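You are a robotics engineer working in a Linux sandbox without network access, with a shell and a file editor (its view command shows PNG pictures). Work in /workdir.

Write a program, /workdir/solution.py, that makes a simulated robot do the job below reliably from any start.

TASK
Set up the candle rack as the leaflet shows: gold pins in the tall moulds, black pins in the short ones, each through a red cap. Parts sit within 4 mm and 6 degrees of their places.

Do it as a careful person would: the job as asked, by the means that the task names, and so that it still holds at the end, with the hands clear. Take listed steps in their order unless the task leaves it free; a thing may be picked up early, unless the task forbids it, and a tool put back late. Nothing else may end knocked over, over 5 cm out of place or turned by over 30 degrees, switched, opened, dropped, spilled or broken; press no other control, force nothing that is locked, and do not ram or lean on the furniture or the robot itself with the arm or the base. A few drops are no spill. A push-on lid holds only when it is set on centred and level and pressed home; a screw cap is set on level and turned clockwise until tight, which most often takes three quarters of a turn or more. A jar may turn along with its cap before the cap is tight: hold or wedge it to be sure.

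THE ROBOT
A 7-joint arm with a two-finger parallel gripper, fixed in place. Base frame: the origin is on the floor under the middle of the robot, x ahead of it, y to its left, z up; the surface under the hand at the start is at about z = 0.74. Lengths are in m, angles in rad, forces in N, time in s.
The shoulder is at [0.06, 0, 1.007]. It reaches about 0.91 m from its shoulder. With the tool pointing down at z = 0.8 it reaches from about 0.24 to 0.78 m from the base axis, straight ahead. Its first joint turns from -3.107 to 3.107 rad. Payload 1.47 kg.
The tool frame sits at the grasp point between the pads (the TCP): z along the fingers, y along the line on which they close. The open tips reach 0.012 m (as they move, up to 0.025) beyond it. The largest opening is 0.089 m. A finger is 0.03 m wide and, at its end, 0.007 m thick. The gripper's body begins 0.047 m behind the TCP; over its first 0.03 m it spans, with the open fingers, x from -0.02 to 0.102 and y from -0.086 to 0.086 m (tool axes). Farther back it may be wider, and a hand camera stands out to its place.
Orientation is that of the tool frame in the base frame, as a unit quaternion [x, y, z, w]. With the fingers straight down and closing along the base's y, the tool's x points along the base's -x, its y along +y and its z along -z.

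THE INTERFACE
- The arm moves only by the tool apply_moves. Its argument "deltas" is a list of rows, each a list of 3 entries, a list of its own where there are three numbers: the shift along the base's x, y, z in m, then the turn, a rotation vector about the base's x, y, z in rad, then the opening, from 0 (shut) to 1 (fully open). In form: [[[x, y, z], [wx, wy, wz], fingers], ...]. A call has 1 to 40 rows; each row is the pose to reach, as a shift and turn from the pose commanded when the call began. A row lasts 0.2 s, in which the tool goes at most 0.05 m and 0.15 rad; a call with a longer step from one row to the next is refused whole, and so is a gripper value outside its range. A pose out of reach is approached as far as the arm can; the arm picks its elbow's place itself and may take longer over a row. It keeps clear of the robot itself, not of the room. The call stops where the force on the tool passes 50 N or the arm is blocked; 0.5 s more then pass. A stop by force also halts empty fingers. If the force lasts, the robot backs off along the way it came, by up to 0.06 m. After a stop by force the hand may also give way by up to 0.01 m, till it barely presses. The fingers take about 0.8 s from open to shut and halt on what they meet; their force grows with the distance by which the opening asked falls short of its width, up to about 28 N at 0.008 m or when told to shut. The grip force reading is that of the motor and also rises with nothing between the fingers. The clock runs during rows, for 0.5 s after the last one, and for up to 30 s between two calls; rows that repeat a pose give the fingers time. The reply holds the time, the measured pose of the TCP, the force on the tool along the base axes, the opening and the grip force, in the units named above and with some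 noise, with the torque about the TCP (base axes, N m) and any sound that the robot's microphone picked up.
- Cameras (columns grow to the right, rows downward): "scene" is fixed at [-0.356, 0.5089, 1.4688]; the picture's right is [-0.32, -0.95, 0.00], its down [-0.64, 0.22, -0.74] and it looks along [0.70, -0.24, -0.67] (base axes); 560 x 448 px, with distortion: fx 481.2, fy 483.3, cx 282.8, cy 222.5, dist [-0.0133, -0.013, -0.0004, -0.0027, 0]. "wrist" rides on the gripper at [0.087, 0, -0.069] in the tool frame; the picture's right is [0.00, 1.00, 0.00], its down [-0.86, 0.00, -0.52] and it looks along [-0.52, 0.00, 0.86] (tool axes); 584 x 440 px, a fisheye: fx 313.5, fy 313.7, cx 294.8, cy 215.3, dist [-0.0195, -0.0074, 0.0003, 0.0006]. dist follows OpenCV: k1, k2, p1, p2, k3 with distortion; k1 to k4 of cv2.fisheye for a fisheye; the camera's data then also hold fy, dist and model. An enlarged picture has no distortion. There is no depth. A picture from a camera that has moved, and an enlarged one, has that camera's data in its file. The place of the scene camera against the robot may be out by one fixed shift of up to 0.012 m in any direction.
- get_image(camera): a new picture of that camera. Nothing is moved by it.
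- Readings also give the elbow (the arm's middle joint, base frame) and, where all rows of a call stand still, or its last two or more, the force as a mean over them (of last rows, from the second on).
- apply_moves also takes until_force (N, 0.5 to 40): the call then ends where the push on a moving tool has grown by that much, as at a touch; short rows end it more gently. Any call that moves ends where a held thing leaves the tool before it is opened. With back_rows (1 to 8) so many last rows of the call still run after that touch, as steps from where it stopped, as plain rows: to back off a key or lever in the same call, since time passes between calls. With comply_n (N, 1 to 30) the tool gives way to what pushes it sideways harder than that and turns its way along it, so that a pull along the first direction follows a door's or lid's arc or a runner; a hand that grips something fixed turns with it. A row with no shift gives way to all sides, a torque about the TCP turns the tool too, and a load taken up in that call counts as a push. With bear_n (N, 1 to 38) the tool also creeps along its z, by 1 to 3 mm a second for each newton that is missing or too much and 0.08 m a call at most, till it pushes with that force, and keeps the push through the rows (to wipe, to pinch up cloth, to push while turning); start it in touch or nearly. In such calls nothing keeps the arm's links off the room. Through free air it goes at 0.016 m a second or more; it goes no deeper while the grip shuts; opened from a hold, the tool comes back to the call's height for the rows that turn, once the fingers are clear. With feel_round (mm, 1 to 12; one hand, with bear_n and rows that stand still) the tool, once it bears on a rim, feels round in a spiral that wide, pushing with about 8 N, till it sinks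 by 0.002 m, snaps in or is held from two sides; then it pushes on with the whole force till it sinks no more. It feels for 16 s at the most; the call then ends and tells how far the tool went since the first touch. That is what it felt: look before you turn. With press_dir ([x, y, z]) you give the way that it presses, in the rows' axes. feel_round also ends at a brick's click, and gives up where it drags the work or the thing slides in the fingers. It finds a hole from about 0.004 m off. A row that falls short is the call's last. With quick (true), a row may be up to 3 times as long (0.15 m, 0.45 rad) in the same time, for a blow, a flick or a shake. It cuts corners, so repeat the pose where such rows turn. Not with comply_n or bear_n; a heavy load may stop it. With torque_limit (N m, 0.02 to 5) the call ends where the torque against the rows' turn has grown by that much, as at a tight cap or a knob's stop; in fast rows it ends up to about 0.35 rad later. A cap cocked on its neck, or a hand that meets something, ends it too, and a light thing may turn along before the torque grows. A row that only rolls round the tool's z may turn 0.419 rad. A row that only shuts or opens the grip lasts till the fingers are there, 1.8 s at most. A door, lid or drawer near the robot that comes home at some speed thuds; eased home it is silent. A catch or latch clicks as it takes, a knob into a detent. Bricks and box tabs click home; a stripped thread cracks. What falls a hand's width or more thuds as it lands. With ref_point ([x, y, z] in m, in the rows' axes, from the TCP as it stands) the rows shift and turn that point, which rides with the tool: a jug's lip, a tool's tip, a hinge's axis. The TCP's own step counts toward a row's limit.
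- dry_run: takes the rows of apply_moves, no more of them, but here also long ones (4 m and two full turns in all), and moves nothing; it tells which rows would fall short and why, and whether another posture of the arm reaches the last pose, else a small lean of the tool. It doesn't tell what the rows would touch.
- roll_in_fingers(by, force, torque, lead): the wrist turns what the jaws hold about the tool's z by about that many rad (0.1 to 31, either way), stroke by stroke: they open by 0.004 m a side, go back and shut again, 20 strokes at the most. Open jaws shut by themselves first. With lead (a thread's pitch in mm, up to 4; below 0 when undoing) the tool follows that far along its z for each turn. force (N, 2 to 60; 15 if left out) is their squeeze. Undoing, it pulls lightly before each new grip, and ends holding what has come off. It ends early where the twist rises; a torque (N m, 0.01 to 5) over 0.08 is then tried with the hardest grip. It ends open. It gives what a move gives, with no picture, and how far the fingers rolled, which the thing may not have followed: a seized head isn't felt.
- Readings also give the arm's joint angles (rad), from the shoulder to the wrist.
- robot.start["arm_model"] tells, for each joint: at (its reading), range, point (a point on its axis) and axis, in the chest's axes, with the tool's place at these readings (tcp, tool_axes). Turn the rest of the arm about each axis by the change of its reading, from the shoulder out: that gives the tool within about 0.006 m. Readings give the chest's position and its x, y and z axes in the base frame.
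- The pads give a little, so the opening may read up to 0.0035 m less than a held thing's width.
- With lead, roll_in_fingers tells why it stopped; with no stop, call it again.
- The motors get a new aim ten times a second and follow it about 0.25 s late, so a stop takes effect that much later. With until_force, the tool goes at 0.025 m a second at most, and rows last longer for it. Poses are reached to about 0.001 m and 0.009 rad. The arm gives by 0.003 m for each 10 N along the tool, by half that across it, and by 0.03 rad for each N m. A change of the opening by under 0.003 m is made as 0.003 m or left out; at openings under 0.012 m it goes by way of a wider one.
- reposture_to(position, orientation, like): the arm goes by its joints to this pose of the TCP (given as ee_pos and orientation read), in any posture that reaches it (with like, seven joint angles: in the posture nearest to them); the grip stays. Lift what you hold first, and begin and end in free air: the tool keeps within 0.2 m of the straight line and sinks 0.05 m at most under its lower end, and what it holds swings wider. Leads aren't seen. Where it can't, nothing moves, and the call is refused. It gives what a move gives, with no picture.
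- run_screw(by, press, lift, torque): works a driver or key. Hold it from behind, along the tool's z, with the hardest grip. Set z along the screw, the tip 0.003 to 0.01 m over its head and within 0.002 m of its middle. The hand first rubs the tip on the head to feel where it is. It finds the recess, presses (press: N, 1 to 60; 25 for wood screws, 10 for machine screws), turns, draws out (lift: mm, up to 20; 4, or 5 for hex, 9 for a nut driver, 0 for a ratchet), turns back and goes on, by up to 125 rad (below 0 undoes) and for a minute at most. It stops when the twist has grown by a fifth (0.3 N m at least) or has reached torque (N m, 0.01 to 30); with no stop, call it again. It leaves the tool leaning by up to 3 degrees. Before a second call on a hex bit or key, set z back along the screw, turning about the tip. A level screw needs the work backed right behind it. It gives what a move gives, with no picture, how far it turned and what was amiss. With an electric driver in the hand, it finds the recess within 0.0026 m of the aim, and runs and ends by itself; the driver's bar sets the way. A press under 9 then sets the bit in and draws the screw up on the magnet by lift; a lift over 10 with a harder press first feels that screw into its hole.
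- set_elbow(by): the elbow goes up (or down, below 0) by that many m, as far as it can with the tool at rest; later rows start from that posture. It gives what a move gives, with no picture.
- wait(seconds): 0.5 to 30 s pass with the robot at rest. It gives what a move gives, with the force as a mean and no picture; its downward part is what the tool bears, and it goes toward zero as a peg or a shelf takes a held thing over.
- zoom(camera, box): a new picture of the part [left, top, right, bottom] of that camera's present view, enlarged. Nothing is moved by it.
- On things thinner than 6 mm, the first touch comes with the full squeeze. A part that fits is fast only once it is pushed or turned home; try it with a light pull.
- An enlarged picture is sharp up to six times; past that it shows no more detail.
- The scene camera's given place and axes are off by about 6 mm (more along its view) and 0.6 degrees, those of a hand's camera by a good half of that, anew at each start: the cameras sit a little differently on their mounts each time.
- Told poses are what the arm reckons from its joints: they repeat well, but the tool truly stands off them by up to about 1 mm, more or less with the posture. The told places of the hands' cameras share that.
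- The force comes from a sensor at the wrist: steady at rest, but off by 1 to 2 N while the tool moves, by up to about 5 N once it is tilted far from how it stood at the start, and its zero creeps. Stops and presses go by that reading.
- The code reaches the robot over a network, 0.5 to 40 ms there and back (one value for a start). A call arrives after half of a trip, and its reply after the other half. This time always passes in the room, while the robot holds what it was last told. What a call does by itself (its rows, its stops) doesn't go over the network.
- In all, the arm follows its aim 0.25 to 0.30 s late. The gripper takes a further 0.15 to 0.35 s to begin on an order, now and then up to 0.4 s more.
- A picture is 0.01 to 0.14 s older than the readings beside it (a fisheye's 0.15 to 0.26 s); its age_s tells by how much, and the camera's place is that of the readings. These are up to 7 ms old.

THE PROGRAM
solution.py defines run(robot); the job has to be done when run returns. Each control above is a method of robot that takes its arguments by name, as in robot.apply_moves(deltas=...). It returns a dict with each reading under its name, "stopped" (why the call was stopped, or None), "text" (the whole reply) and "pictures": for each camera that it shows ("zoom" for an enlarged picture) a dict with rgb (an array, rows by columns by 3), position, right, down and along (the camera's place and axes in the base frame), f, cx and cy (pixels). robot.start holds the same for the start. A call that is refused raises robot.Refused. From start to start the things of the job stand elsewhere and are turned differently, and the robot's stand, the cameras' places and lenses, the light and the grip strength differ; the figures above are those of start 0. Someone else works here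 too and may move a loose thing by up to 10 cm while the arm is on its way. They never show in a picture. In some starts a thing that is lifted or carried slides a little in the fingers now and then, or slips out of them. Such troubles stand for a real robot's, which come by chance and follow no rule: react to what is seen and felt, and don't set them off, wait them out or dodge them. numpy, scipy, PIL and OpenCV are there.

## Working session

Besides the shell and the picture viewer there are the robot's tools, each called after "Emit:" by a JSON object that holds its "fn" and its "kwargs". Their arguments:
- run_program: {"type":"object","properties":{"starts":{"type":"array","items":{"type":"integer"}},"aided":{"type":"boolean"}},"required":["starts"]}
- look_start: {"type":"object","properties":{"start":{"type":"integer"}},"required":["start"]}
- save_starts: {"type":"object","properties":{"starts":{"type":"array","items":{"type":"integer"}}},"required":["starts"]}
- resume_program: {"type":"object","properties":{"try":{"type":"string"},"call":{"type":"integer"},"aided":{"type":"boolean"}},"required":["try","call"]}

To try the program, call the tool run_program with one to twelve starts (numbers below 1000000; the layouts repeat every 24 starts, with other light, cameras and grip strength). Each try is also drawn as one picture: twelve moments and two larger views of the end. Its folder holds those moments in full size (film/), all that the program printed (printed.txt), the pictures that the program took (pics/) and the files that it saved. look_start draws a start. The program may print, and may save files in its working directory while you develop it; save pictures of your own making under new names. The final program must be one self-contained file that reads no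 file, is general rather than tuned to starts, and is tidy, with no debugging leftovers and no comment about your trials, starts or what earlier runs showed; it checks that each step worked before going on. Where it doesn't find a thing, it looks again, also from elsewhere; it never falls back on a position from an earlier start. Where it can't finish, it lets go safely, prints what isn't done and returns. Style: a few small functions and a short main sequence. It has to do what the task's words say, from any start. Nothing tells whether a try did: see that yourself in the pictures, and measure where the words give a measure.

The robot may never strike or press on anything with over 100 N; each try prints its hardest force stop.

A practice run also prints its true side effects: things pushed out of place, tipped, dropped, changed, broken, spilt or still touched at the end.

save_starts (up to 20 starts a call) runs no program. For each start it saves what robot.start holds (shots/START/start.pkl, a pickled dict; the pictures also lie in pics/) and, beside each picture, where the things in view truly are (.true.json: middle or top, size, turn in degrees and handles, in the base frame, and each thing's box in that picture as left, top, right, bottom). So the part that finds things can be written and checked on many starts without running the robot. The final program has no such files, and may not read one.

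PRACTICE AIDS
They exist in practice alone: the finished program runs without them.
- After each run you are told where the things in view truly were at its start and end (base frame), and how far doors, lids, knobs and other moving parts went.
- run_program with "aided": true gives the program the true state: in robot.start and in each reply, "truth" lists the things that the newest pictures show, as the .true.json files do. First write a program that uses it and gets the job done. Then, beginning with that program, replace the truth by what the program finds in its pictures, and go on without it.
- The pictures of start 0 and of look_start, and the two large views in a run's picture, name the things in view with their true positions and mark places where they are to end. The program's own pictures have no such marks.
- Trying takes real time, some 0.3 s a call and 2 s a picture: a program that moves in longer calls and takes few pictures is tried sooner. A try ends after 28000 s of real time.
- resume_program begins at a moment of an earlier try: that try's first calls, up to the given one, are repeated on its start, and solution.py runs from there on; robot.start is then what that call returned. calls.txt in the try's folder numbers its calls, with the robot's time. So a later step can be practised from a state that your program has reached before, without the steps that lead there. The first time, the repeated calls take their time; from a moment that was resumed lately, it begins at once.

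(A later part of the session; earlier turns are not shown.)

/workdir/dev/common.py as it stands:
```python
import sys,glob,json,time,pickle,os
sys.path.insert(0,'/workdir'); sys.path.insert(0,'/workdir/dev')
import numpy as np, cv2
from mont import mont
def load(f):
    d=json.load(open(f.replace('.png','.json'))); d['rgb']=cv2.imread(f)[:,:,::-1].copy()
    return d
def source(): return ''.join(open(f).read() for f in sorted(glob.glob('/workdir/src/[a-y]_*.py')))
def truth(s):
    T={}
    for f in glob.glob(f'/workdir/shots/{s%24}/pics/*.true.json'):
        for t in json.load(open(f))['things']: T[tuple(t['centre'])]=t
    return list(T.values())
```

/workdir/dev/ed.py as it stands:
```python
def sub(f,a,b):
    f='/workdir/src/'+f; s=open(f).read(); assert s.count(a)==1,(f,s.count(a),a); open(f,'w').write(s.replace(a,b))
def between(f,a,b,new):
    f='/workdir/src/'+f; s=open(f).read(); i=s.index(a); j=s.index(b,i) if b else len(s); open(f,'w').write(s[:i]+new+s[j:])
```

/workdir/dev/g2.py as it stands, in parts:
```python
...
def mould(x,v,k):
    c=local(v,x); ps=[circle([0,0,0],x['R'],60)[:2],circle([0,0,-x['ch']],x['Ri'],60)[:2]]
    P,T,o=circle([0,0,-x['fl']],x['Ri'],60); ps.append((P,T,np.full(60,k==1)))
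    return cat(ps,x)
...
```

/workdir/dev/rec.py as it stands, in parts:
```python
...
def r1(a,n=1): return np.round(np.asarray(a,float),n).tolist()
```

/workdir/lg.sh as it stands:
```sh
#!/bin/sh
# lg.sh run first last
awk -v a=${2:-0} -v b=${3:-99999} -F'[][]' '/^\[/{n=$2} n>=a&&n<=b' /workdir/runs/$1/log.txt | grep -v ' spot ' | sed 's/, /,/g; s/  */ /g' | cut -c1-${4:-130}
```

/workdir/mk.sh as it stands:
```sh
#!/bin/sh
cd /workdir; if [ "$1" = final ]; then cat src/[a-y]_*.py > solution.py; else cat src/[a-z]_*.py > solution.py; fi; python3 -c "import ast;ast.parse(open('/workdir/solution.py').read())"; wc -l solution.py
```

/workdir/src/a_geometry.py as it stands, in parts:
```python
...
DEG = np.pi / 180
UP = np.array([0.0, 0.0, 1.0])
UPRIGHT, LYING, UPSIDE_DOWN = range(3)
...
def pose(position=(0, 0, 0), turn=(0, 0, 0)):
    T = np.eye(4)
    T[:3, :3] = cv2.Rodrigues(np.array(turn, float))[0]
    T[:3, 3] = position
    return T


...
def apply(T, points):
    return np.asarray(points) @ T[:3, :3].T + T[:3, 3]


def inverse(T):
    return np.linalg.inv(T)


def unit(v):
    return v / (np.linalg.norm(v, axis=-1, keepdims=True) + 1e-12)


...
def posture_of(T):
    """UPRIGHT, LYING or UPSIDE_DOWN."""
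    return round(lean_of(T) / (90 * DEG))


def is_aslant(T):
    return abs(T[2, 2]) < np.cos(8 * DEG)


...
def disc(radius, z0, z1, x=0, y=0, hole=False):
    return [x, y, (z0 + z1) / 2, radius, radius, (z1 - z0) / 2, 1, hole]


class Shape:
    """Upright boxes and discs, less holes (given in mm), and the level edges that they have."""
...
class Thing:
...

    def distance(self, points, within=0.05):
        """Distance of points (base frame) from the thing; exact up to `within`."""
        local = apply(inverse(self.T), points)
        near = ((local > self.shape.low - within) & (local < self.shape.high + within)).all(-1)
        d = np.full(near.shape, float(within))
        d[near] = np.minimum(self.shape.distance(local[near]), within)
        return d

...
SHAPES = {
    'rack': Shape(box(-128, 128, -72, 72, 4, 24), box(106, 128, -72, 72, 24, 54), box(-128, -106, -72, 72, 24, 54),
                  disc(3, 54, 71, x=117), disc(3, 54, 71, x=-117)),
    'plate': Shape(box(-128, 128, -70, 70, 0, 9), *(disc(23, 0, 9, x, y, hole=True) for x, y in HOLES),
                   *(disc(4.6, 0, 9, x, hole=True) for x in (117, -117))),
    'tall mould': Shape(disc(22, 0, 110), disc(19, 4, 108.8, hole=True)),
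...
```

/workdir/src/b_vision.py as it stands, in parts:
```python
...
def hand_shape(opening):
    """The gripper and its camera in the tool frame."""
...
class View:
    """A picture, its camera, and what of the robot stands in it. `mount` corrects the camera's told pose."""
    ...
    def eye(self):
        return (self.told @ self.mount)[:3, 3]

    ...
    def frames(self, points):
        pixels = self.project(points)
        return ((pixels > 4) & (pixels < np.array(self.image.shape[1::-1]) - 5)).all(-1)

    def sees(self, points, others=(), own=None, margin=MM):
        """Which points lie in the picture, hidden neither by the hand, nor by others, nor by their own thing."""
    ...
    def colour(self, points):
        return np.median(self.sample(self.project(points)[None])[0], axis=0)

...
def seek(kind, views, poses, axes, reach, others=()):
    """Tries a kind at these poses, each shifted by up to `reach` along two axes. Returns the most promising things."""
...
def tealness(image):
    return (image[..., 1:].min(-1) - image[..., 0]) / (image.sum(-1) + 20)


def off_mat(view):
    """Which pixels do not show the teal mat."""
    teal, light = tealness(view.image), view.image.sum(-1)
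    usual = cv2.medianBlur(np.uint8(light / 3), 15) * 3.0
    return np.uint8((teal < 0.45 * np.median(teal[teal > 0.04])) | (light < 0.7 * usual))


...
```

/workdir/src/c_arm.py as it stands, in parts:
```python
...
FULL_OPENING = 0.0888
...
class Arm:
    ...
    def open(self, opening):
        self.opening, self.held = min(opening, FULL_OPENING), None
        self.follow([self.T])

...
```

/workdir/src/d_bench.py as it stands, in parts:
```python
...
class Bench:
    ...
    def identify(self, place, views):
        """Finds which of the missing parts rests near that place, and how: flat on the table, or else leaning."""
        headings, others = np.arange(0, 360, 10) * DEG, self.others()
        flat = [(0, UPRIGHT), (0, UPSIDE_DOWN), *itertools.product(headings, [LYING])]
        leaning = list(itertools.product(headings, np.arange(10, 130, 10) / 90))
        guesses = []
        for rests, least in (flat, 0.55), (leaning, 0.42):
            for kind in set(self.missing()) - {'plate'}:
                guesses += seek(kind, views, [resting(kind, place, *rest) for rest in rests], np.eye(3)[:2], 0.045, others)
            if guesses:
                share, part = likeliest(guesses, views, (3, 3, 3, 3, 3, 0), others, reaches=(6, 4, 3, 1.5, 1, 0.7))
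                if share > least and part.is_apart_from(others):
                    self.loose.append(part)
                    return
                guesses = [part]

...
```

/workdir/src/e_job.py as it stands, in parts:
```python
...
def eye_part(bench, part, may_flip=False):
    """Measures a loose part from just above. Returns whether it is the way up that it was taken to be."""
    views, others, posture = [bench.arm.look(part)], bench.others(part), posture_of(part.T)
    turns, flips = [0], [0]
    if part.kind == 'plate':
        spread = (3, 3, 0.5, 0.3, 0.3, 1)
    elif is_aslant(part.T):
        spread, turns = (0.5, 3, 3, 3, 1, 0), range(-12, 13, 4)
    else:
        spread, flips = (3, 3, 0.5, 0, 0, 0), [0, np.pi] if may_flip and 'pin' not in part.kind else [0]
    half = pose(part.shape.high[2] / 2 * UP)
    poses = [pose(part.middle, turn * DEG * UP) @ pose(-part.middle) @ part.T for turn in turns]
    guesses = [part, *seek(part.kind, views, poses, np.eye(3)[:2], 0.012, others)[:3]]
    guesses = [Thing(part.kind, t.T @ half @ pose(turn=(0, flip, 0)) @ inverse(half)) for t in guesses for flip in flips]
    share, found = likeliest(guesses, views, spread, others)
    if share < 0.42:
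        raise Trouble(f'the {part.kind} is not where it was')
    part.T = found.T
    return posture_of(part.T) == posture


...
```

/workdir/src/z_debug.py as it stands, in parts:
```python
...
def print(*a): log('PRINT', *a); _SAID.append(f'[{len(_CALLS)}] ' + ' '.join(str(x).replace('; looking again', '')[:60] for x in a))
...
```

```bash
cd /workdir/dev; cat > t17.py <<'E'
from rec import *
C=pickle.load(open('lying.pkl','rb'))
for i,(name,n,vs,kind,T) in enumerate(C):
    views=[View(p,m,[Thing('hand',h,hand_shape(FULL_OPENING))]) for p,m,h in vs]
    t=Thing(kind,T); out=[]
    for z,s in ((t.shape.high[2],1),(0,-1)):
        c=apply(t.T,z*UP)
        best=max(views,key=lambda v:s*unit(v.eye-c)@t.T[:3,2]*v.frames(c))
        cs=s*unit(best.eye-c)@t.T[:3,2]
        a=np.arange(0,360,30)*DEG
        pts=apply(t.T,np.array([(r*np.cos(x),r*np.sin(x),z) for x in a for r in (.004,.009,.013)]))
        col=best.colour(pts)
        out.append('%s cos %.2f teal %.3f rgb %s'%('top ' if s>0 else 'base',cs,tealness(col),r1(col,0)))
    teal=tealness(views[0].image)
    print(i,name,n,kind[:5],' | '.join(out),'mat %.3f'%np.median(teal[teal>.04]))
E
python3 t17.py
```

```text
0 015_start1 83 tall  top  cos 0.18 teal -0.025 rgb [88.0, 86.0, 82.0] | base cos 0.29 teal 0.068 rgb [77.0, 99.0, 96.0] mat 0.084
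1 015_start1 150 tall  top  cos -0.26 teal -0.017 rgb [216.0, 211.0, 205.0] | base cos 0.33 teal 0.079 rgb [65.0, 87.0, 85.0] mat 0.094
2 015_start4 136 tall  top  cos -0.01 teal -0.012 rgb [118.0, 118.0, 114.0] | base cos 0.33 teal 0.050 rgb [60.0, 74.0, 71.0] mat 0.096
3 015_start4 211 tall  top  cos 0.36 teal -0.028 rgb [38.0, 37.0, 35.0] | base cos 0.12 teal 0.059 rgb [80.0, 101.0, 98.0] mat 0.085
4 015_start7 83 tall  top  cos 0.34 teal -0.016 rgb [54.0, 54.0, 51.0] | base cos 0.22 teal 0.090 rgb [61.0, 84.0, 85.0] mat 0.101
5 016_start0 91 tall  top  cos 0.31 teal -0.007 rgb [57.0, 57.0, 56.0] | base cos 0.12 teal 0.087 rgb [64.0, 87.0, 87.0] mat 0.102
6 016_start0 153 tall  top  cos 0.36 teal -0.001 rgb [51.0, 50.0, 50.0] | base cos 0.05 teal -0.037 rgb [124.0, 122.0, 110.0] mat 0.083
7 016_start0 283 tall  top  cos 0.22 teal -0.010 rgb [74.0, 74.0, 72.0] | base cos 0.06 teal 0.062 rgb [80.0, 100.0, 98.0] mat 0.099
8 016_start1 356 tall  top  cos -0.31 teal -0.040 rgb [227.0, 218.0, 200.0] | base cos 0.42 teal 0.082 rgb [75.0, 100.0, 101.0] mat 0.093
9 016_start4 145 tall  top  cos -0.02 teal 0.000 rgb [96.0, 97.0, 96.0] | base cos 0.32 teal 0.052 rgb [54.0, 68.0, 65.0] mat 0.096
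10 016_start4 239 tall  top  cos 0.20 teal -0.012 rgb [92.0, 88.0, 89.0] | base cos 0.37 teal 0.102 rgb [47.0, 69.0, 68.0] mat 0.086
11 016_start6 234 short top  cos 0.30 teal 0.012 rgb [70.0, 73.0, 74.0] | base cos 0.33 teal 0.115 rgb [47.0, 71.0, 72.0] mat 0.105
12 016_start7 94 tall  top  cos 0.30 teal -0.011 rgb [63.0, 63.0, 61.0] | base cos 0.28 teal 0.067 rgb [81.0, 101.0, 103.0] mat 0.100
13 017_start1 511 short top  cos 0.12 teal 0.001 rgb [139.0, 139.0, 142.0] | base cos 0.46 teal -0.000 rgb [254.0, 254.0, 254.0] mat 0.099
14 017_start2 183 tall  top  cos 0.37 teal 0.152 rgb [29.0, 54.0, 53.0] | base cos 0.15 teal -0.019 rgb [155.0, 154.0, 146.0] mat 0.094
15 017_start31 206 short top  cos 0.33 teal -0.017 rgb [107.0, 104.0, 102.0] | base cos 0.35 teal 0.070 rgb [53.0, 72.0, 68.0] mat 0.092
16 017_start4 97 tall  top  cos 0.09 teal -0.004 rgb [105.0, 103.0, 107.0] | base cos 0.33 teal 0.098 rgb [58.0, 82.0, 84.0] mat 0.106
17 017_start4 207 tall  top  cos 0.08 teal -0.024 rgb [139.0, 135.0, 129.0] | base cos 0.41 teal 0.129 rgb [32.0, 53.0, 52.0] mat 0.104
18 017_start4 290 short top  cos 0.45 teal 0.123 rgb [30.0, 49.0, 50.0] | base cos 0.17 teal -0.044 rgb [118.0, 108.0, 103.0] mat 0.098
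19 017_start4 428 short top  cos 0.26 teal -0.018 rgb [99.0, 96.0, 94.0] | base cos 0.43 teal 0.103 rgb [36.0, 53.0, 56.0] mat 0.106
20 017_start6 200 short top  cos 0.44 teal 0.102 rgb [46.0, 67.0, 68.0] | base cos 0.15 teal -0.001 rgb [112.0, 114.0, 112.0] mat 0.114
21 017_start6 265 short top  cos 0.29 teal 0.017 rgb [86.0, 91.0, 91.0] | base cos 0.36 teal 0.081 rgb [69.0, 91.0, 93.0] mat 0.110
```

```bash
cd /workdir/dev; python3 - <<'E'
from ed import *
sub('a_geometry.py','''    def distance(self, points, within=0.05):''','''    def turned_over(self):
        """The same, end for end."""
        return Thing(self.kind, self.T @ pose(self.shape.high[2] * UP, (0, np.pi, 0)))

    def distance(self, points, within=0.05):''')
sub('b_vision.py','''def off_mat(view):''','''def right_way_round(mould, views, others):
    """The lying mould, or the same end for end: its closed end mirrors the mat, its open end is grey."""
    ring, vote = SHAPES['gold pin'].points[:48] * [0.55, 0.55, 0], 0
    for view, end in itertools.product(views, (1, -1)):
        face = apply(mould.T, ring + (end > 0) * mould.shape.high[2] * UP)
        facing_view = end * unit(view.eye - face.mean(0)) @ mould.T[:3, 2]
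        if facing_view > 0.16 and view.sees(face, others).all():
            vote += end * facing_view * (tealness(view.colour(face)) - 0.033)
    return mould.turned_over() if vote > 0 else mould


def off_mat(view):''')
sub('b_vision.py',"ring, vote = SHAPES['gold pin'].points[:48] * [0.55, 0.55, 0], 0","ring, vote = Shape(disc(10, 0, 0)).points, 0")
sub('d_bench.py','''                    self.loose.append(part)
                    return
''','''                    lying_mould = 'mould' in part.kind and posture_of(part.T) == LYING
                    self.loose.append(right_way_round(part, views, others) if lying_mould else part)
                    return
''')
sub('e_job.py','''    turns, flips = [0], [0]
    if part.kind == 'plate':
        spread = (3, 3, 0.5, 0.3, 0.3, 1)
    elif is_aslant(part.T):
        spread, turns = (0.5, 3, 3, 3, 1, 0), range(-12, 13, 4)
    else:
        spread, flips = (3, 3, 0.5, 0, 0, 0), [0, np.pi] if may_flip and 'pin' not in part.kind else [0]
    half = pose(part.shape.high[2] / 2 * UP)
    poses = [pose(part.middle, turn * DEG * UP) @ pose(-part.middle) @ part.T for turn in turns]
    guesses = [part, *seek(part.kind, views, poses, np.eye(3)[:2], 0.012, others)[:3]]
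    guesses = [Thing(part.kind, t.T @ half @ pose(turn=(0, flip, 0)) @ inverse(half)) for t in guesses for flip in flips]
''','''    spread, turns = (3, 3, 0.5, 0, 0, 0), [0]
    if part.kind == 'plate':
        spread = (3, 3, 0.5, 0.3, 0.3, 1)
    elif is_aslant(part.T):
        spread, turns = (0.5, 3, 3, 3, 1, 0), range(-12, 13, 4)
    poses = [pose(part.middle, turn * DEG * UP) @ pose(-part.middle) @ part.T for turn in turns]
    guesses = [Thing(part.kind, part.T), *seek(part.kind, views, poses, np.eye(3)[:2], 0.012, others)[:3]]
    if may_flip and not is_aslant(part.T) and part.kind in ('tall mould', 'short mould', 'cap'):
        guesses += [guess.turned_over() for guess in guesses]
''')
E
cd ..; ./mk.sh; cd dev; cat > t17.py <<'E'
from rec import *
C=pickle.load(open('lying.pkl','rb'))
for i,(name,n,vs,kind,T) in enumerate(C):
    views=[View(p,m,[Thing('hand',h,hand_shape(FULL_OPENING))]) for p,m,h in vs]
    t=Thing(kind,T)
    a=right_way_round(t,views,[]); u=t.turned_over(); b=right_way_round(u,views,[])
    print(i,name,n,'keep' if a is t else 'FLIP','| from other end:','keep' if b is u else 'FLIP')
E
python3 t17.py; cat common.py
```

```text
1334 solution.py
0 015_start1 83 keep | from other end: FLIP
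1 015_start1 150 keep | from other end: FLIP
2 015_start4 136 keep | from other end: FLIP
3 015_start4 211 keep | from other end: FLIP
4 015_start7 83 keep | from other end: FLIP
5 016_start0 91 keep | from other end: FLIP
6 016_start0 153 keep | from other end: FLIP
7 016_start0 283 keep | from other end: FLIP
8 016_start1 356 keep | from other end: FLIP
9 016_start4 145 keep | from other end: FLIP
10 016_start4 239 keep | from other end: FLIP
11 016_start6 234 keep | from other end: FLIP
12 016_start7 94 keep | from other end: FLIP
13 017_start1 511 FLIP | from other end: keep
14 017_start2 183 FLIP | from other end: keep
15 017_start31 206 keep | from other end: FLIP
16 017_start4 97 keep | from other end: FLIP
17 017_start4 207 keep | from other end: FLIP
18 017_start4 290 FLIP | from other end: keep
19 017_start4 428 keep | from other end: FLIP
20 017_start6 200 FLIP | from other end: keep
21 017_start6 265 keep | from other end: FLIP
import sys,glob,json,time,pickle,os
sys.path.insert(0,'/workdir'); sys.path.insert(0,'/workdir/dev')
import numpy as np, cv2
from mont import mont
def load(f):
    d=json.load(open(f.replace('.png','.json'))); d['rgb']=cv2.imread(f)[:,:,::-1].copy()
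    return d
def source(): return ''.join(open(f).read() for f in sorted(glob.glob('/workdir/src/[a-y]_*.py')))
def truth(s):
    T={}
    for f in glob.glob(f'/workdir/shots/{s%24}/pics/*.true.json'):
        for t in json.load(open(f))['things']: T[tuple(t['centre'])]=t
    return list(T.values())
```

```bash
cd /workdir; ./lg.sh 017_start1 0 9999 150 | grep -E 'PRINT|held.* to |ROOM|surveyed|DROP|identify|strays' | tail -50
```

```text
[642] fit L_identify short mould q0.29 m-21 d [1.5,4.0,0.6] [0.7,-0.6,0.0] at [517.0,322.2,823.9] axis [-0.76,0.65,0.01] rival short mould m-30
[642] fit L_identify short mould q0.33 m-13 d [0.1,0.0,0.1] [0.1,-0.1,-0.0] at [516.9,322.2,823.9] axis [-0.76,0.65,0.01] rival short mould m-40
[642] fit L_identify short mould q0.29 m-23 d [-1.1,-1.2,-1.7] [-1.1,0.1,0.0] at [521.3,328.3,826.1] axis [-0.88,0.48,-0.0] rival short mould m-34
[642] fit L_identify short mould q0.28 m-25 d [-0.2,-0.0,-0.0] [-0.6,0.6,-0.0] at [521.1,328.0,825.9] axis [-0.88,0.47,-0.01] rival short mould m-28
[642] fit L_identify short mould q0.26 m-40 d [1.1,0.5,1.8] [1.6,-1.1,0.0] at [604.1,238.1,824.6] axis [-0.66,-0.75,0.02] rival short mould m-51
[642] fit L_identify short mould q0.28 m-36 d [2.9,1.9,-1.8] [0.3,-1.0,0.0] at [567.4,271.1,833.3] axis [-0.6,0.72,0.36] rival short mould m-42
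[664] strays [[143.0,592.0],[719.0,19.0],[737.0,86.0]]
[674] fit L_identify short mould q0.47 m28 d [-1.9,0.1,-1.8] [0.4,0.1,-0.0] at [160.2,569.7,777.4] axis [-0.0,-0.01,-1.0] rival short mould m-31
[674] fit L_identify short mould q0.47 m27 d [0.0,0.0,-0.1] [-0.0,-0.0,-0.0] at [160.2,569.8,777.5] axis [-0.0,-0.01,-1.0] rival short mould m-127
[674] surveyed; missing [] [('short mould',2)]
[681] held twist -4 lean 54 w 0.0435 to [215.0,578.0] posture 1 twist -57 lean -34
[693] held twist -61 lean 48 w 0.0435 to [181.0,567.0] posture 0 twist 56 lean -41
[709] PRINT the short mould is not where it was
[730] strays [[689.0,-142.0],[721.0,30.0]]
[739] fit L_identify short mould q0.09 m-81 d [1.8,1.5,-0.3] [1.6,-0.2,-0.0] at [706.4,-175.8,775.9] axis [0.0,-0.03,-1.0] rival short mould m-81
[739] fit L_identify short mould q0.08 m-81 d [-0.6,-0.3,0.5] [1.5,0.3,-0.0] at [706.8,-177.1,775.4] axis [-0.0,-0.06,-1.0] rival short mould m-94
[739] strays [[689.0,-142.0],[721.0,30.0]]
[747] fit L_identify short mould q0.15 m-62 d [2.3,1.0,0.3] [2.0,-1.7,0.0] at [751.3,41.3,760.4] axis [0.53,0.85,0.03] rival short mould m-76
[747] fit L_identify short mould q0.15 m-63 d [-0.2,-0.1,-0.3] [0.6,0.4,0.0] at [751.5,40.8,760.3] axis [0.54,0.84,0.02] rival short mould m-125
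[747] strays [[689.0,-142.0],[721.0,30.0]]
[756] fit L_identify short mould q0.35 m-11 d [1.7,0.3,1.1] [-0.9,-1.7,-0.0] at [579.2,381.9,824.5] axis [0.49,0.87,0.03] rival short mould m-24
[756] fit L_identify short mould q0.34 m-13 d [2.2,0.9,0.0] [0.6,-1.5,0.0] at [578.7,382.2,823.2] axis [0.5,0.87,0.05] rival short mould m-19
[756] fit L_identify short mould q0.35 m-10 d [2.0,0.2,0.8] [-0.6,-1.9,0.0] at [579.1,382.0,824.3] axis [0.49,0.87,0.03] rival short mould m-31
[756] fit L_identify short mould q0.34 m-13 d [1.9,0.7,-0.0] [0.4,-1.3,0.0] at [578.8,382.2,823.2] axis [0.5,0.87,0.06] rival short mould m-29
[756] fit L_identify short mould q0.43 m11 d [-4.6,-0.4,0.5] [-1.6,2.7,-0.0] at [695.3,333.5,828.0] axis [0.75,0.66,-0.05] rival short mould m3
[756] fit L_identify short mould q0.44 m11 d [-0.1,0.1,-0.0] [0.0,0.0,-0.0] at [695.2,333.6,828.1] axis [0.75,0.66,-0.05] rival short mould m-22
[756] surveyed; missing [] [('short mould',1)]
[760] PRINT the short mould is not where it was
[780] strays []
[789] fit L_identify short mould q0.27 m-25 d [5.4,0.3,-0.4] [-1.1,-2.3,-0.0] at [501.7,357.9,821.1] axis [-0.63,-0.78,0.04] rival short mould m-29
[789] fit L_identify short mould q0.32 m-18 d [-2.4,2.1,-1.4] [1.2,3.1,-0.0] at [573.7,376.8,831.7] axis [0.64,0.73,-0.23] rival short mould m-24
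[789] fit L_identify short mould q0.32 m-19 d [3.2,-0.3,1.1] [-0.8,-3.1,-0.0] at [579.6,382.1,823.8] axis [0.49,0.87,0.05] rival short mould m-38
[789] fit L_identify short mould q0.33 m-16 d [-2.3,1.8,-1.5] [1.1,2.9,-0.0] at [573.7,376.9,831.7] axis [0.64,0.73,-0.22] rival short mould m-37
[789] fit L_identify short mould q0.44 m13 d [-4.9,0.1,0.1] [-1.6,2.7,-0.0] at [702.1,326.1,828.2] axis [0.75,0.66,-0.05] rival short mould m2
[789] fit L_identify short mould q0.44 m13 d [-0.2,0.1,-0.0] [0.0,0.0,-0.0] at [702.0,326.2,828.5] axis [0.75,0.66,-0.05] rival short mould m-26
[789] surveyed; missing [] [('short mould',1)]
[793] PRINT the short mould is not where it was
[812] strays [[687.0,-144.0]]
[822] fit L_identify short mould q0.11 m-86 d [-0.2,-1.6,-1.3] [-1.3,2.2,0.0] at [710.7,-190.1,760.4] axis [-0.36,0.93,-0.04] rival short mould m-108
[822] fit L_identify short mould q0.13 m-77 d [-2.9,-0.3,-0.3] [-0.1,2.1,0.0] at [711.0,-190.2,762.0] axis [-0.36,0.93,-0.07] rival short mould m-102
[822] strays [[687.0,-144.0]]
[831] fit L_identify short mould q0.31 m-22 d [-0.3,-0.0,1.6] [-0.4,-0.7,-0.0] at [569.1,389.5,825.8] axis [0.64,0.77,0.01] rival short mould m-27
[831] fit L_identify short mould q0.30 m-25 d [0.1,-0.0,-0.0] [0.0,-0.0,-0.0] at [569.1,389.4,825.7] axis [0.64,0.77,0.01] rival short mould m-28
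[831] fit L_identify short mould q0.25 m-36 d [1.4,6.7,-2.1] [4.5,0.8,0.0] at [564.9,301.4,823.1] axis [-0.7,-0.71,-0.01] rival short mould m-38
[831] fit L_identify short mould q0.33 m-14 d [2.1,1.2,-3.2] [1.5,1.6,0.0] at [567.4,303.5,820.1] axis [-0.72,-0.7,-0.04] rival short mould m-25
[831] fit L_identify short mould q0.42 m7 d [-5.0,0.2,-0.3] [-1.6,2.5,0.0] at [701.6,325.8,828.6] axis [0.75,0.66,-0.04] rival short mould m-16
[831] fit L_identify short mould q0.44 m13 d [-0.2,-0.0,-0.0] [0.0,0.0,0.0] at [701.7,325.8,828.8] axis [0.75,0.66,-0.04] rival short mould m-23
[831] surveyed; missing [] [('short mould',1)]
[835] PRINT the short mould is not where it was
[835] PRINT Stopped: a short mould could not be put in. Not in place: 1 x short mould,3 x gold pin,3 x black pin,6 x cap
```

```bash
cd /workdir; cat dev/replay.py; cat dev/top.py; ls runs/017_start1 runs/017_start1/film | head -40
```

```text
# usage: replay.py rundir [first last] [who/kind filter]  -> replays recorded replies; draws fits between the calls first..last
from common import *
import argparse
ap=argparse.ArgumentParser(); ap.add_argument('run'); ap.add_argument('first',type=int); ap.add_argument('last',type=int); ap.add_argument('-f',default=''); ap.add_argument('-c',type=int,default=3); ap.add_argument('-s',type=float,default=1); ap.add_argument('-own',action='store_true'); ap.add_argument('-q',action='store_true')
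A=ap.parse_args()
run_dir=A.run if os.path.isdir(A.run) else 'runs/'+A.run
code=open(run_dir+'/solution.py').read() if A.own else source()+open('/workdir/src/z_debug.py').read()
exec(compile(code,'sol','exec'))
st,calls=pickle.load(open(run_dir+'/calls.pkl','rb'))
files=[f for f in sorted(glob.glob(run_dir+'/pics/*.png'),key=lambda f:int(os.path.basename(f).split('_')[0])) if '/000_' not in f]
class End(BaseException): pass
class Fake:
    Refused=type('Refused',(Exception,),{})
    def __init__(s):
        s.start=st; s.i=0; s.k=0
        for c in st['pictures']: st['pictures'][c]['rgb']=cv2.imread(f'{run_dir}/pics/000_{c}.png')[:,:,::-1].copy()
    def __getattr__(s,name):
        def call(**kw):
            if s.i>=min(len(calls),A.last): raise End()
            n,k,rep=calls[s.i]; s.i+=1
            if n!=name: _print('diverged at',s.i,n,name); raise End()
            rep=dict(rep)
            if rep.get('pictures'):
                rep['pictures']={c:dict(p) for c,p in rep['pictures'].items()}
                for c,p in rep['pictures'].items(): p['rgb']=cv2.imread(files[s.k])[:,:,::-1].copy(); p['file']=files[s.k]; s.k+=1
            return rep
        return call
ims=[]; FITS=[]
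def overlay(thing,v,others,label=''):
    im=v.picture['rgb'][:,:,::-1].copy(); P,Tn=visible_edges(thing,v,others)
    if len(P)>2:
        W=apply(thing.T,P); uv=v.project(W); px,n,ok=v.edges_near(W,Tn@thing.T[:3,:3].T,0.5*MM); r=abs(((uv-px)*n).sum(1))
        for p,g in zip(uv,ok&(r<1)): cv2.circle(im,(int(p[0]*16),int(p[1]*16)),18,(0,255,0) if g else (255,0,255),-1,cv2.LINE_AA,4)
    cv2.putText(im,label,(4,16),0,0.55,(0,255,255),1,cv2.LINE_AA); return im
def draw(n,who,thing,views,others,q):
    if n>=A.first and all(w in who+' '+thing.kind for w in A.f.split()):
        for v in views[:6]: ims.append(overlay(thing,v,others,f"{n} {who} {thing.kind} {q:.2f} {os.path.basename(v.picture['file'])[:3]}"))
_DRAW.append(draw)
try: run(Fake())
except End: pass
if not A.q: _print('\n'.join(l[:170] for l in _LOG if int(l[1:l.index(']')])>=A.first))
if ims: mont(ims,'m.png',min(A.c,len(ims)),A.s)
from rec import *
def topview(s,size=500,span=0.25,centre=None,extra=[]):
    things=[Thing(k,T) for g in ('fixed','built','loose') for k,T in s[g]]
    part=Thing(*s['loose'][s['part']]); c=part.middle if centre is None else centre
    im=np.full((size,size,3),255,np.uint8)
    f=lambda P:((P[:,:2]-c[:2])[:,::-1]*-1/span*size/2+size/2).astype(int)
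    col={'gold pin':(0,170,220),'black pin':(0,0,0),'cap':(0,0,255),'leaflet':(200,200,200),'rack':(0,100,160),'plate':(50,140,200),'trestle':(0,120,0)}
    for t in things+extra:
        for p in f(apply(t.T,t.shape.skin(4*MM))): cv2.circle(im,tuple(map(int,p)),1,col.get(t.kind,(130,130,130)),-1)
    cv2.circle(im,(size//2,size//2),4,(255,0,255),-1)
    d=unit((SHOULDER-c)[:2])[::-1]*-1; cv2.arrowedLine(im,(30,30),tuple((30+25*d).astype(int).tolist()),(255,0,0),2)
    return im
def bench_of(s):
    b=Bench.__new__(Bench); b.table,b.sector,b.mat=s['table'],s['sector'],s['mat']
    for g in ('fixed','built','loose'): setattr(b,g,[Thing(k,T) for k,T in s[g]])
    return b,b.loose[s['part']]
def state(run,n): 
    S=pickle.load(open(f'/workdir/runs/{run}/states.pkl','rb')); return S[max(k for k in S if k<=n)]
if __name__=='__main__':
    a=sys.argv[1:]; mont([topview(state(a[i],int(a[i+1]))) for i in range(0,len(a),2)],'/workdir/m.png',3,1)
runs/017_start1:
calls.pkl
calls.txt
film
film.png
log.txt
mount.npy
pics
printed.txt
solution.py
states.pkl

runs/017_start1/film:
00_0s.png
01_53s.png
02_129s.png
03_228s.png
04_370s.png
05_586s.png
06_836s.png
07_1126s.png
08_1394s.png
09_1731s.png
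10_2184s.png
11_2613s.png
```

```bash
cd /workdir; ./lg.sh 017_start1 0 712 170 | grep -E 'PRINT|held.* to |ROOM|surveyed|DROP|PICK|eye_part|STOP' | tail -52
```

```text
[131] surveyed; missing [] []
[131] PICK short mould at [265.2,310.5,775.6] r 0.372
[135] fit L_eye_part short mould q0.85 m81 d [-0.0,-0.0,-0.2] [0.0,0.0,0.0] at [265.2,310.5,775.4] rival short mould m61
[140] DROP short mould at [262.4,304.1,912.2] axis [0.11,0.18,0.98] tilt -12
[149] PRINT dropped short mould
[181] surveyed; missing [] []
[181] PICK short mould at [545.7,395.2,838.3] r 0.626
[185] fit L_eye_part short mould q0.86 m78 d [-3.3,1.4,0.3] [0.0,0.0,0.0] at [546.3,395.5,838.5] rival short mould m53
[233] PRINT the short mould does not go in
[274] surveyed; missing [] []
[274] PICK short mould at [603.0,346.6,838.1] r 0.644
[278] fit L_eye_part short mould q0.89 m49 d [0.1,0.8,0.3] [0.0,0.0,0.0] at [603.1,347.4,838.4] rival short mould m43
[333] PRINT the short mould does not go in
[382] surveyed; missing [] []
[382] PICK short mould at [245.0,631.5,775.6] r 0.658
[387] fit L_eye_part short mould q0.85 m80 d [-0.6,0.2,-0.4] [0.0,0.0,0.0] at [244.7,631.9,775.2] rival short mould m60
[400] PICK short mould at [458.6,536.7,775.6] r 0.669
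[404] fit L_eye_part short mould q0.86 m82 d [1.6,2.2,-0.4] [0.0,0.0,0.0] at [457.4,539.2,775.2] rival short mould m59
[420] PICK short mould at [659.8,298.6,838.2] r 0.67
[424] fit L_eye_part short mould q0.82 m42 d [-0.2,0.8,0.1] [0.0,0.0,0.0] at [660.0,299.4,838.1] axis [-0.0,-0.02,-1.0] rival short mould m41
[427] fit L_eye_part short mould q0.82 m49 d [-0.3,1.0,-0.4] [0.0,0.0,0.0] at [659.1,299.1,837.7] rival short mould m33
[429] fit L_eye_part short mould q0.69 m24 d [1.0,0.1,0.3] [0.0,0.0,0.0] at [660.1,299.2,837.9] 
[478] PRINT the short mould does not go in
[482] PRINT the arm fell short of its aim
[511] surveyed; missing [] [('short mould',1)]
[511] PICK short mould at [7.2,438.6,761.6] axis [-0.9,0.44,0.0] r 0.442
[515] fit L_eye_part short mould q0.66 m28 d [-0.1,-0.4,-0.4] [0.1,0.1,-0.0] at [7.8,438.8,761.7] axis [-0.9,0.44,-0.0] 
[518] held twist -126 lean 48 w 0.0435 to [161.0,571.0] posture 0 twist 54 lean -42
[528] PICK short mould at [160.7,571.2,775.6] r 0.58
[532] fit L_eye_part short mould q0.51 m17 d [1.7,0.3,-0.2] [0.0,0.0,0.0] at [160.0,569.7,775.8] axis [0.0,0.0,-1.0] rival short mould m-7
[535] fit L_eye_part short mould q0.43 m8 d [-0.0,0.0,0.1] [0.0,0.0,0.0] at [160.0,569.7,775.9] rival short mould m-3
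[537] fit L_eye_part short mould q0.35 m-5 d [0.2,0.1,0.3] [0.0,0.0,0.0] at [160.0,569.8,776.2] 
[537] PRINT the short mould is not where it was
[576] surveyed; missing [] [('short mould',1)]
[576] PICK short mould at [695.1,334.1,828.7] axis [0.75,0.66,-0.05] r 0.718
[580] fit L_eye_part short mould q0.31 m-9 d [-0.3,-1.0,0.5] [0.2,0.2,-0.0] at [700.2,339.6,828.8] axis [0.75,0.66,-0.05] 
[580] PRINT the short mould is not where it was
[609] surveyed; missing [] [('short mould',1)]
[609] PICK short mould at [695.4,333.3,828.5] axis [0.75,0.66,-0.04] r 0.717
[613] fit L_eye_part short mould q0.27 m-12 d [-0.5,-0.7,0.3] [-1.4,0.3,-0.0] at [707.5,332.6,828.8] axis [0.73,0.68,-0.04] 
[613] PRINT the short mould is not where it was
[674] surveyed; missing [] [('short mould',2)]
[674] PICK short mould at [160.2,569.8,777.5] axis [-0.0,-0.01,-1.0] r 0.579
[678] fit L_eye_part short mould q0.49 m13 d [2.3,1.3,-0.0] [0.0,0.0,0.0] at [162.4,572.9,777.5] axis [-0.0,-0.01,-1.0] rival short mould m9
[681] held twist -4 lean 54 w 0.0435 to [215.0,578.0] posture 1 twist -57 lean -34
[686] PICK short mould at [180.6,567.3,761.6] axis [-0.95,-0.31,0.0] r 0.58
[690] fit L_eye_part short mould q0.67 m29 d [-0.0,0.5,0.1] [0.3,0.0,0.0] at [180.6,567.0,761.6] axis [-0.95,-0.3,-0.0] 
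[693] held twist -61 lean 48 w 0.0435 to [181.0,567.0] posture 0 twist 56 lean -41
[702] PICK short mould at [180.6,567.3,775.6] r 0.58
[706] fit L_eye_part short mould q0.51 m17 d [1.4,-0.0,-0.0] [0.0,0.0,0.0] at [180.2,566.0,775.7] axis [0.0,0.0,-1.0] rival short mould m-6
[709] fit L_eye_part short mould q0.21 m-9 d [0.5,0.4,-0.0] [0.0,0.0,0.0] at [179.7,565.7,775.7] axis [0.0,0.0,-1.0] rival short mould m-41
[709] PRINT the short mould is not where it was
```

```bash
cd /workdir; ./mk.sh
```

```text
1334 solution.py
```

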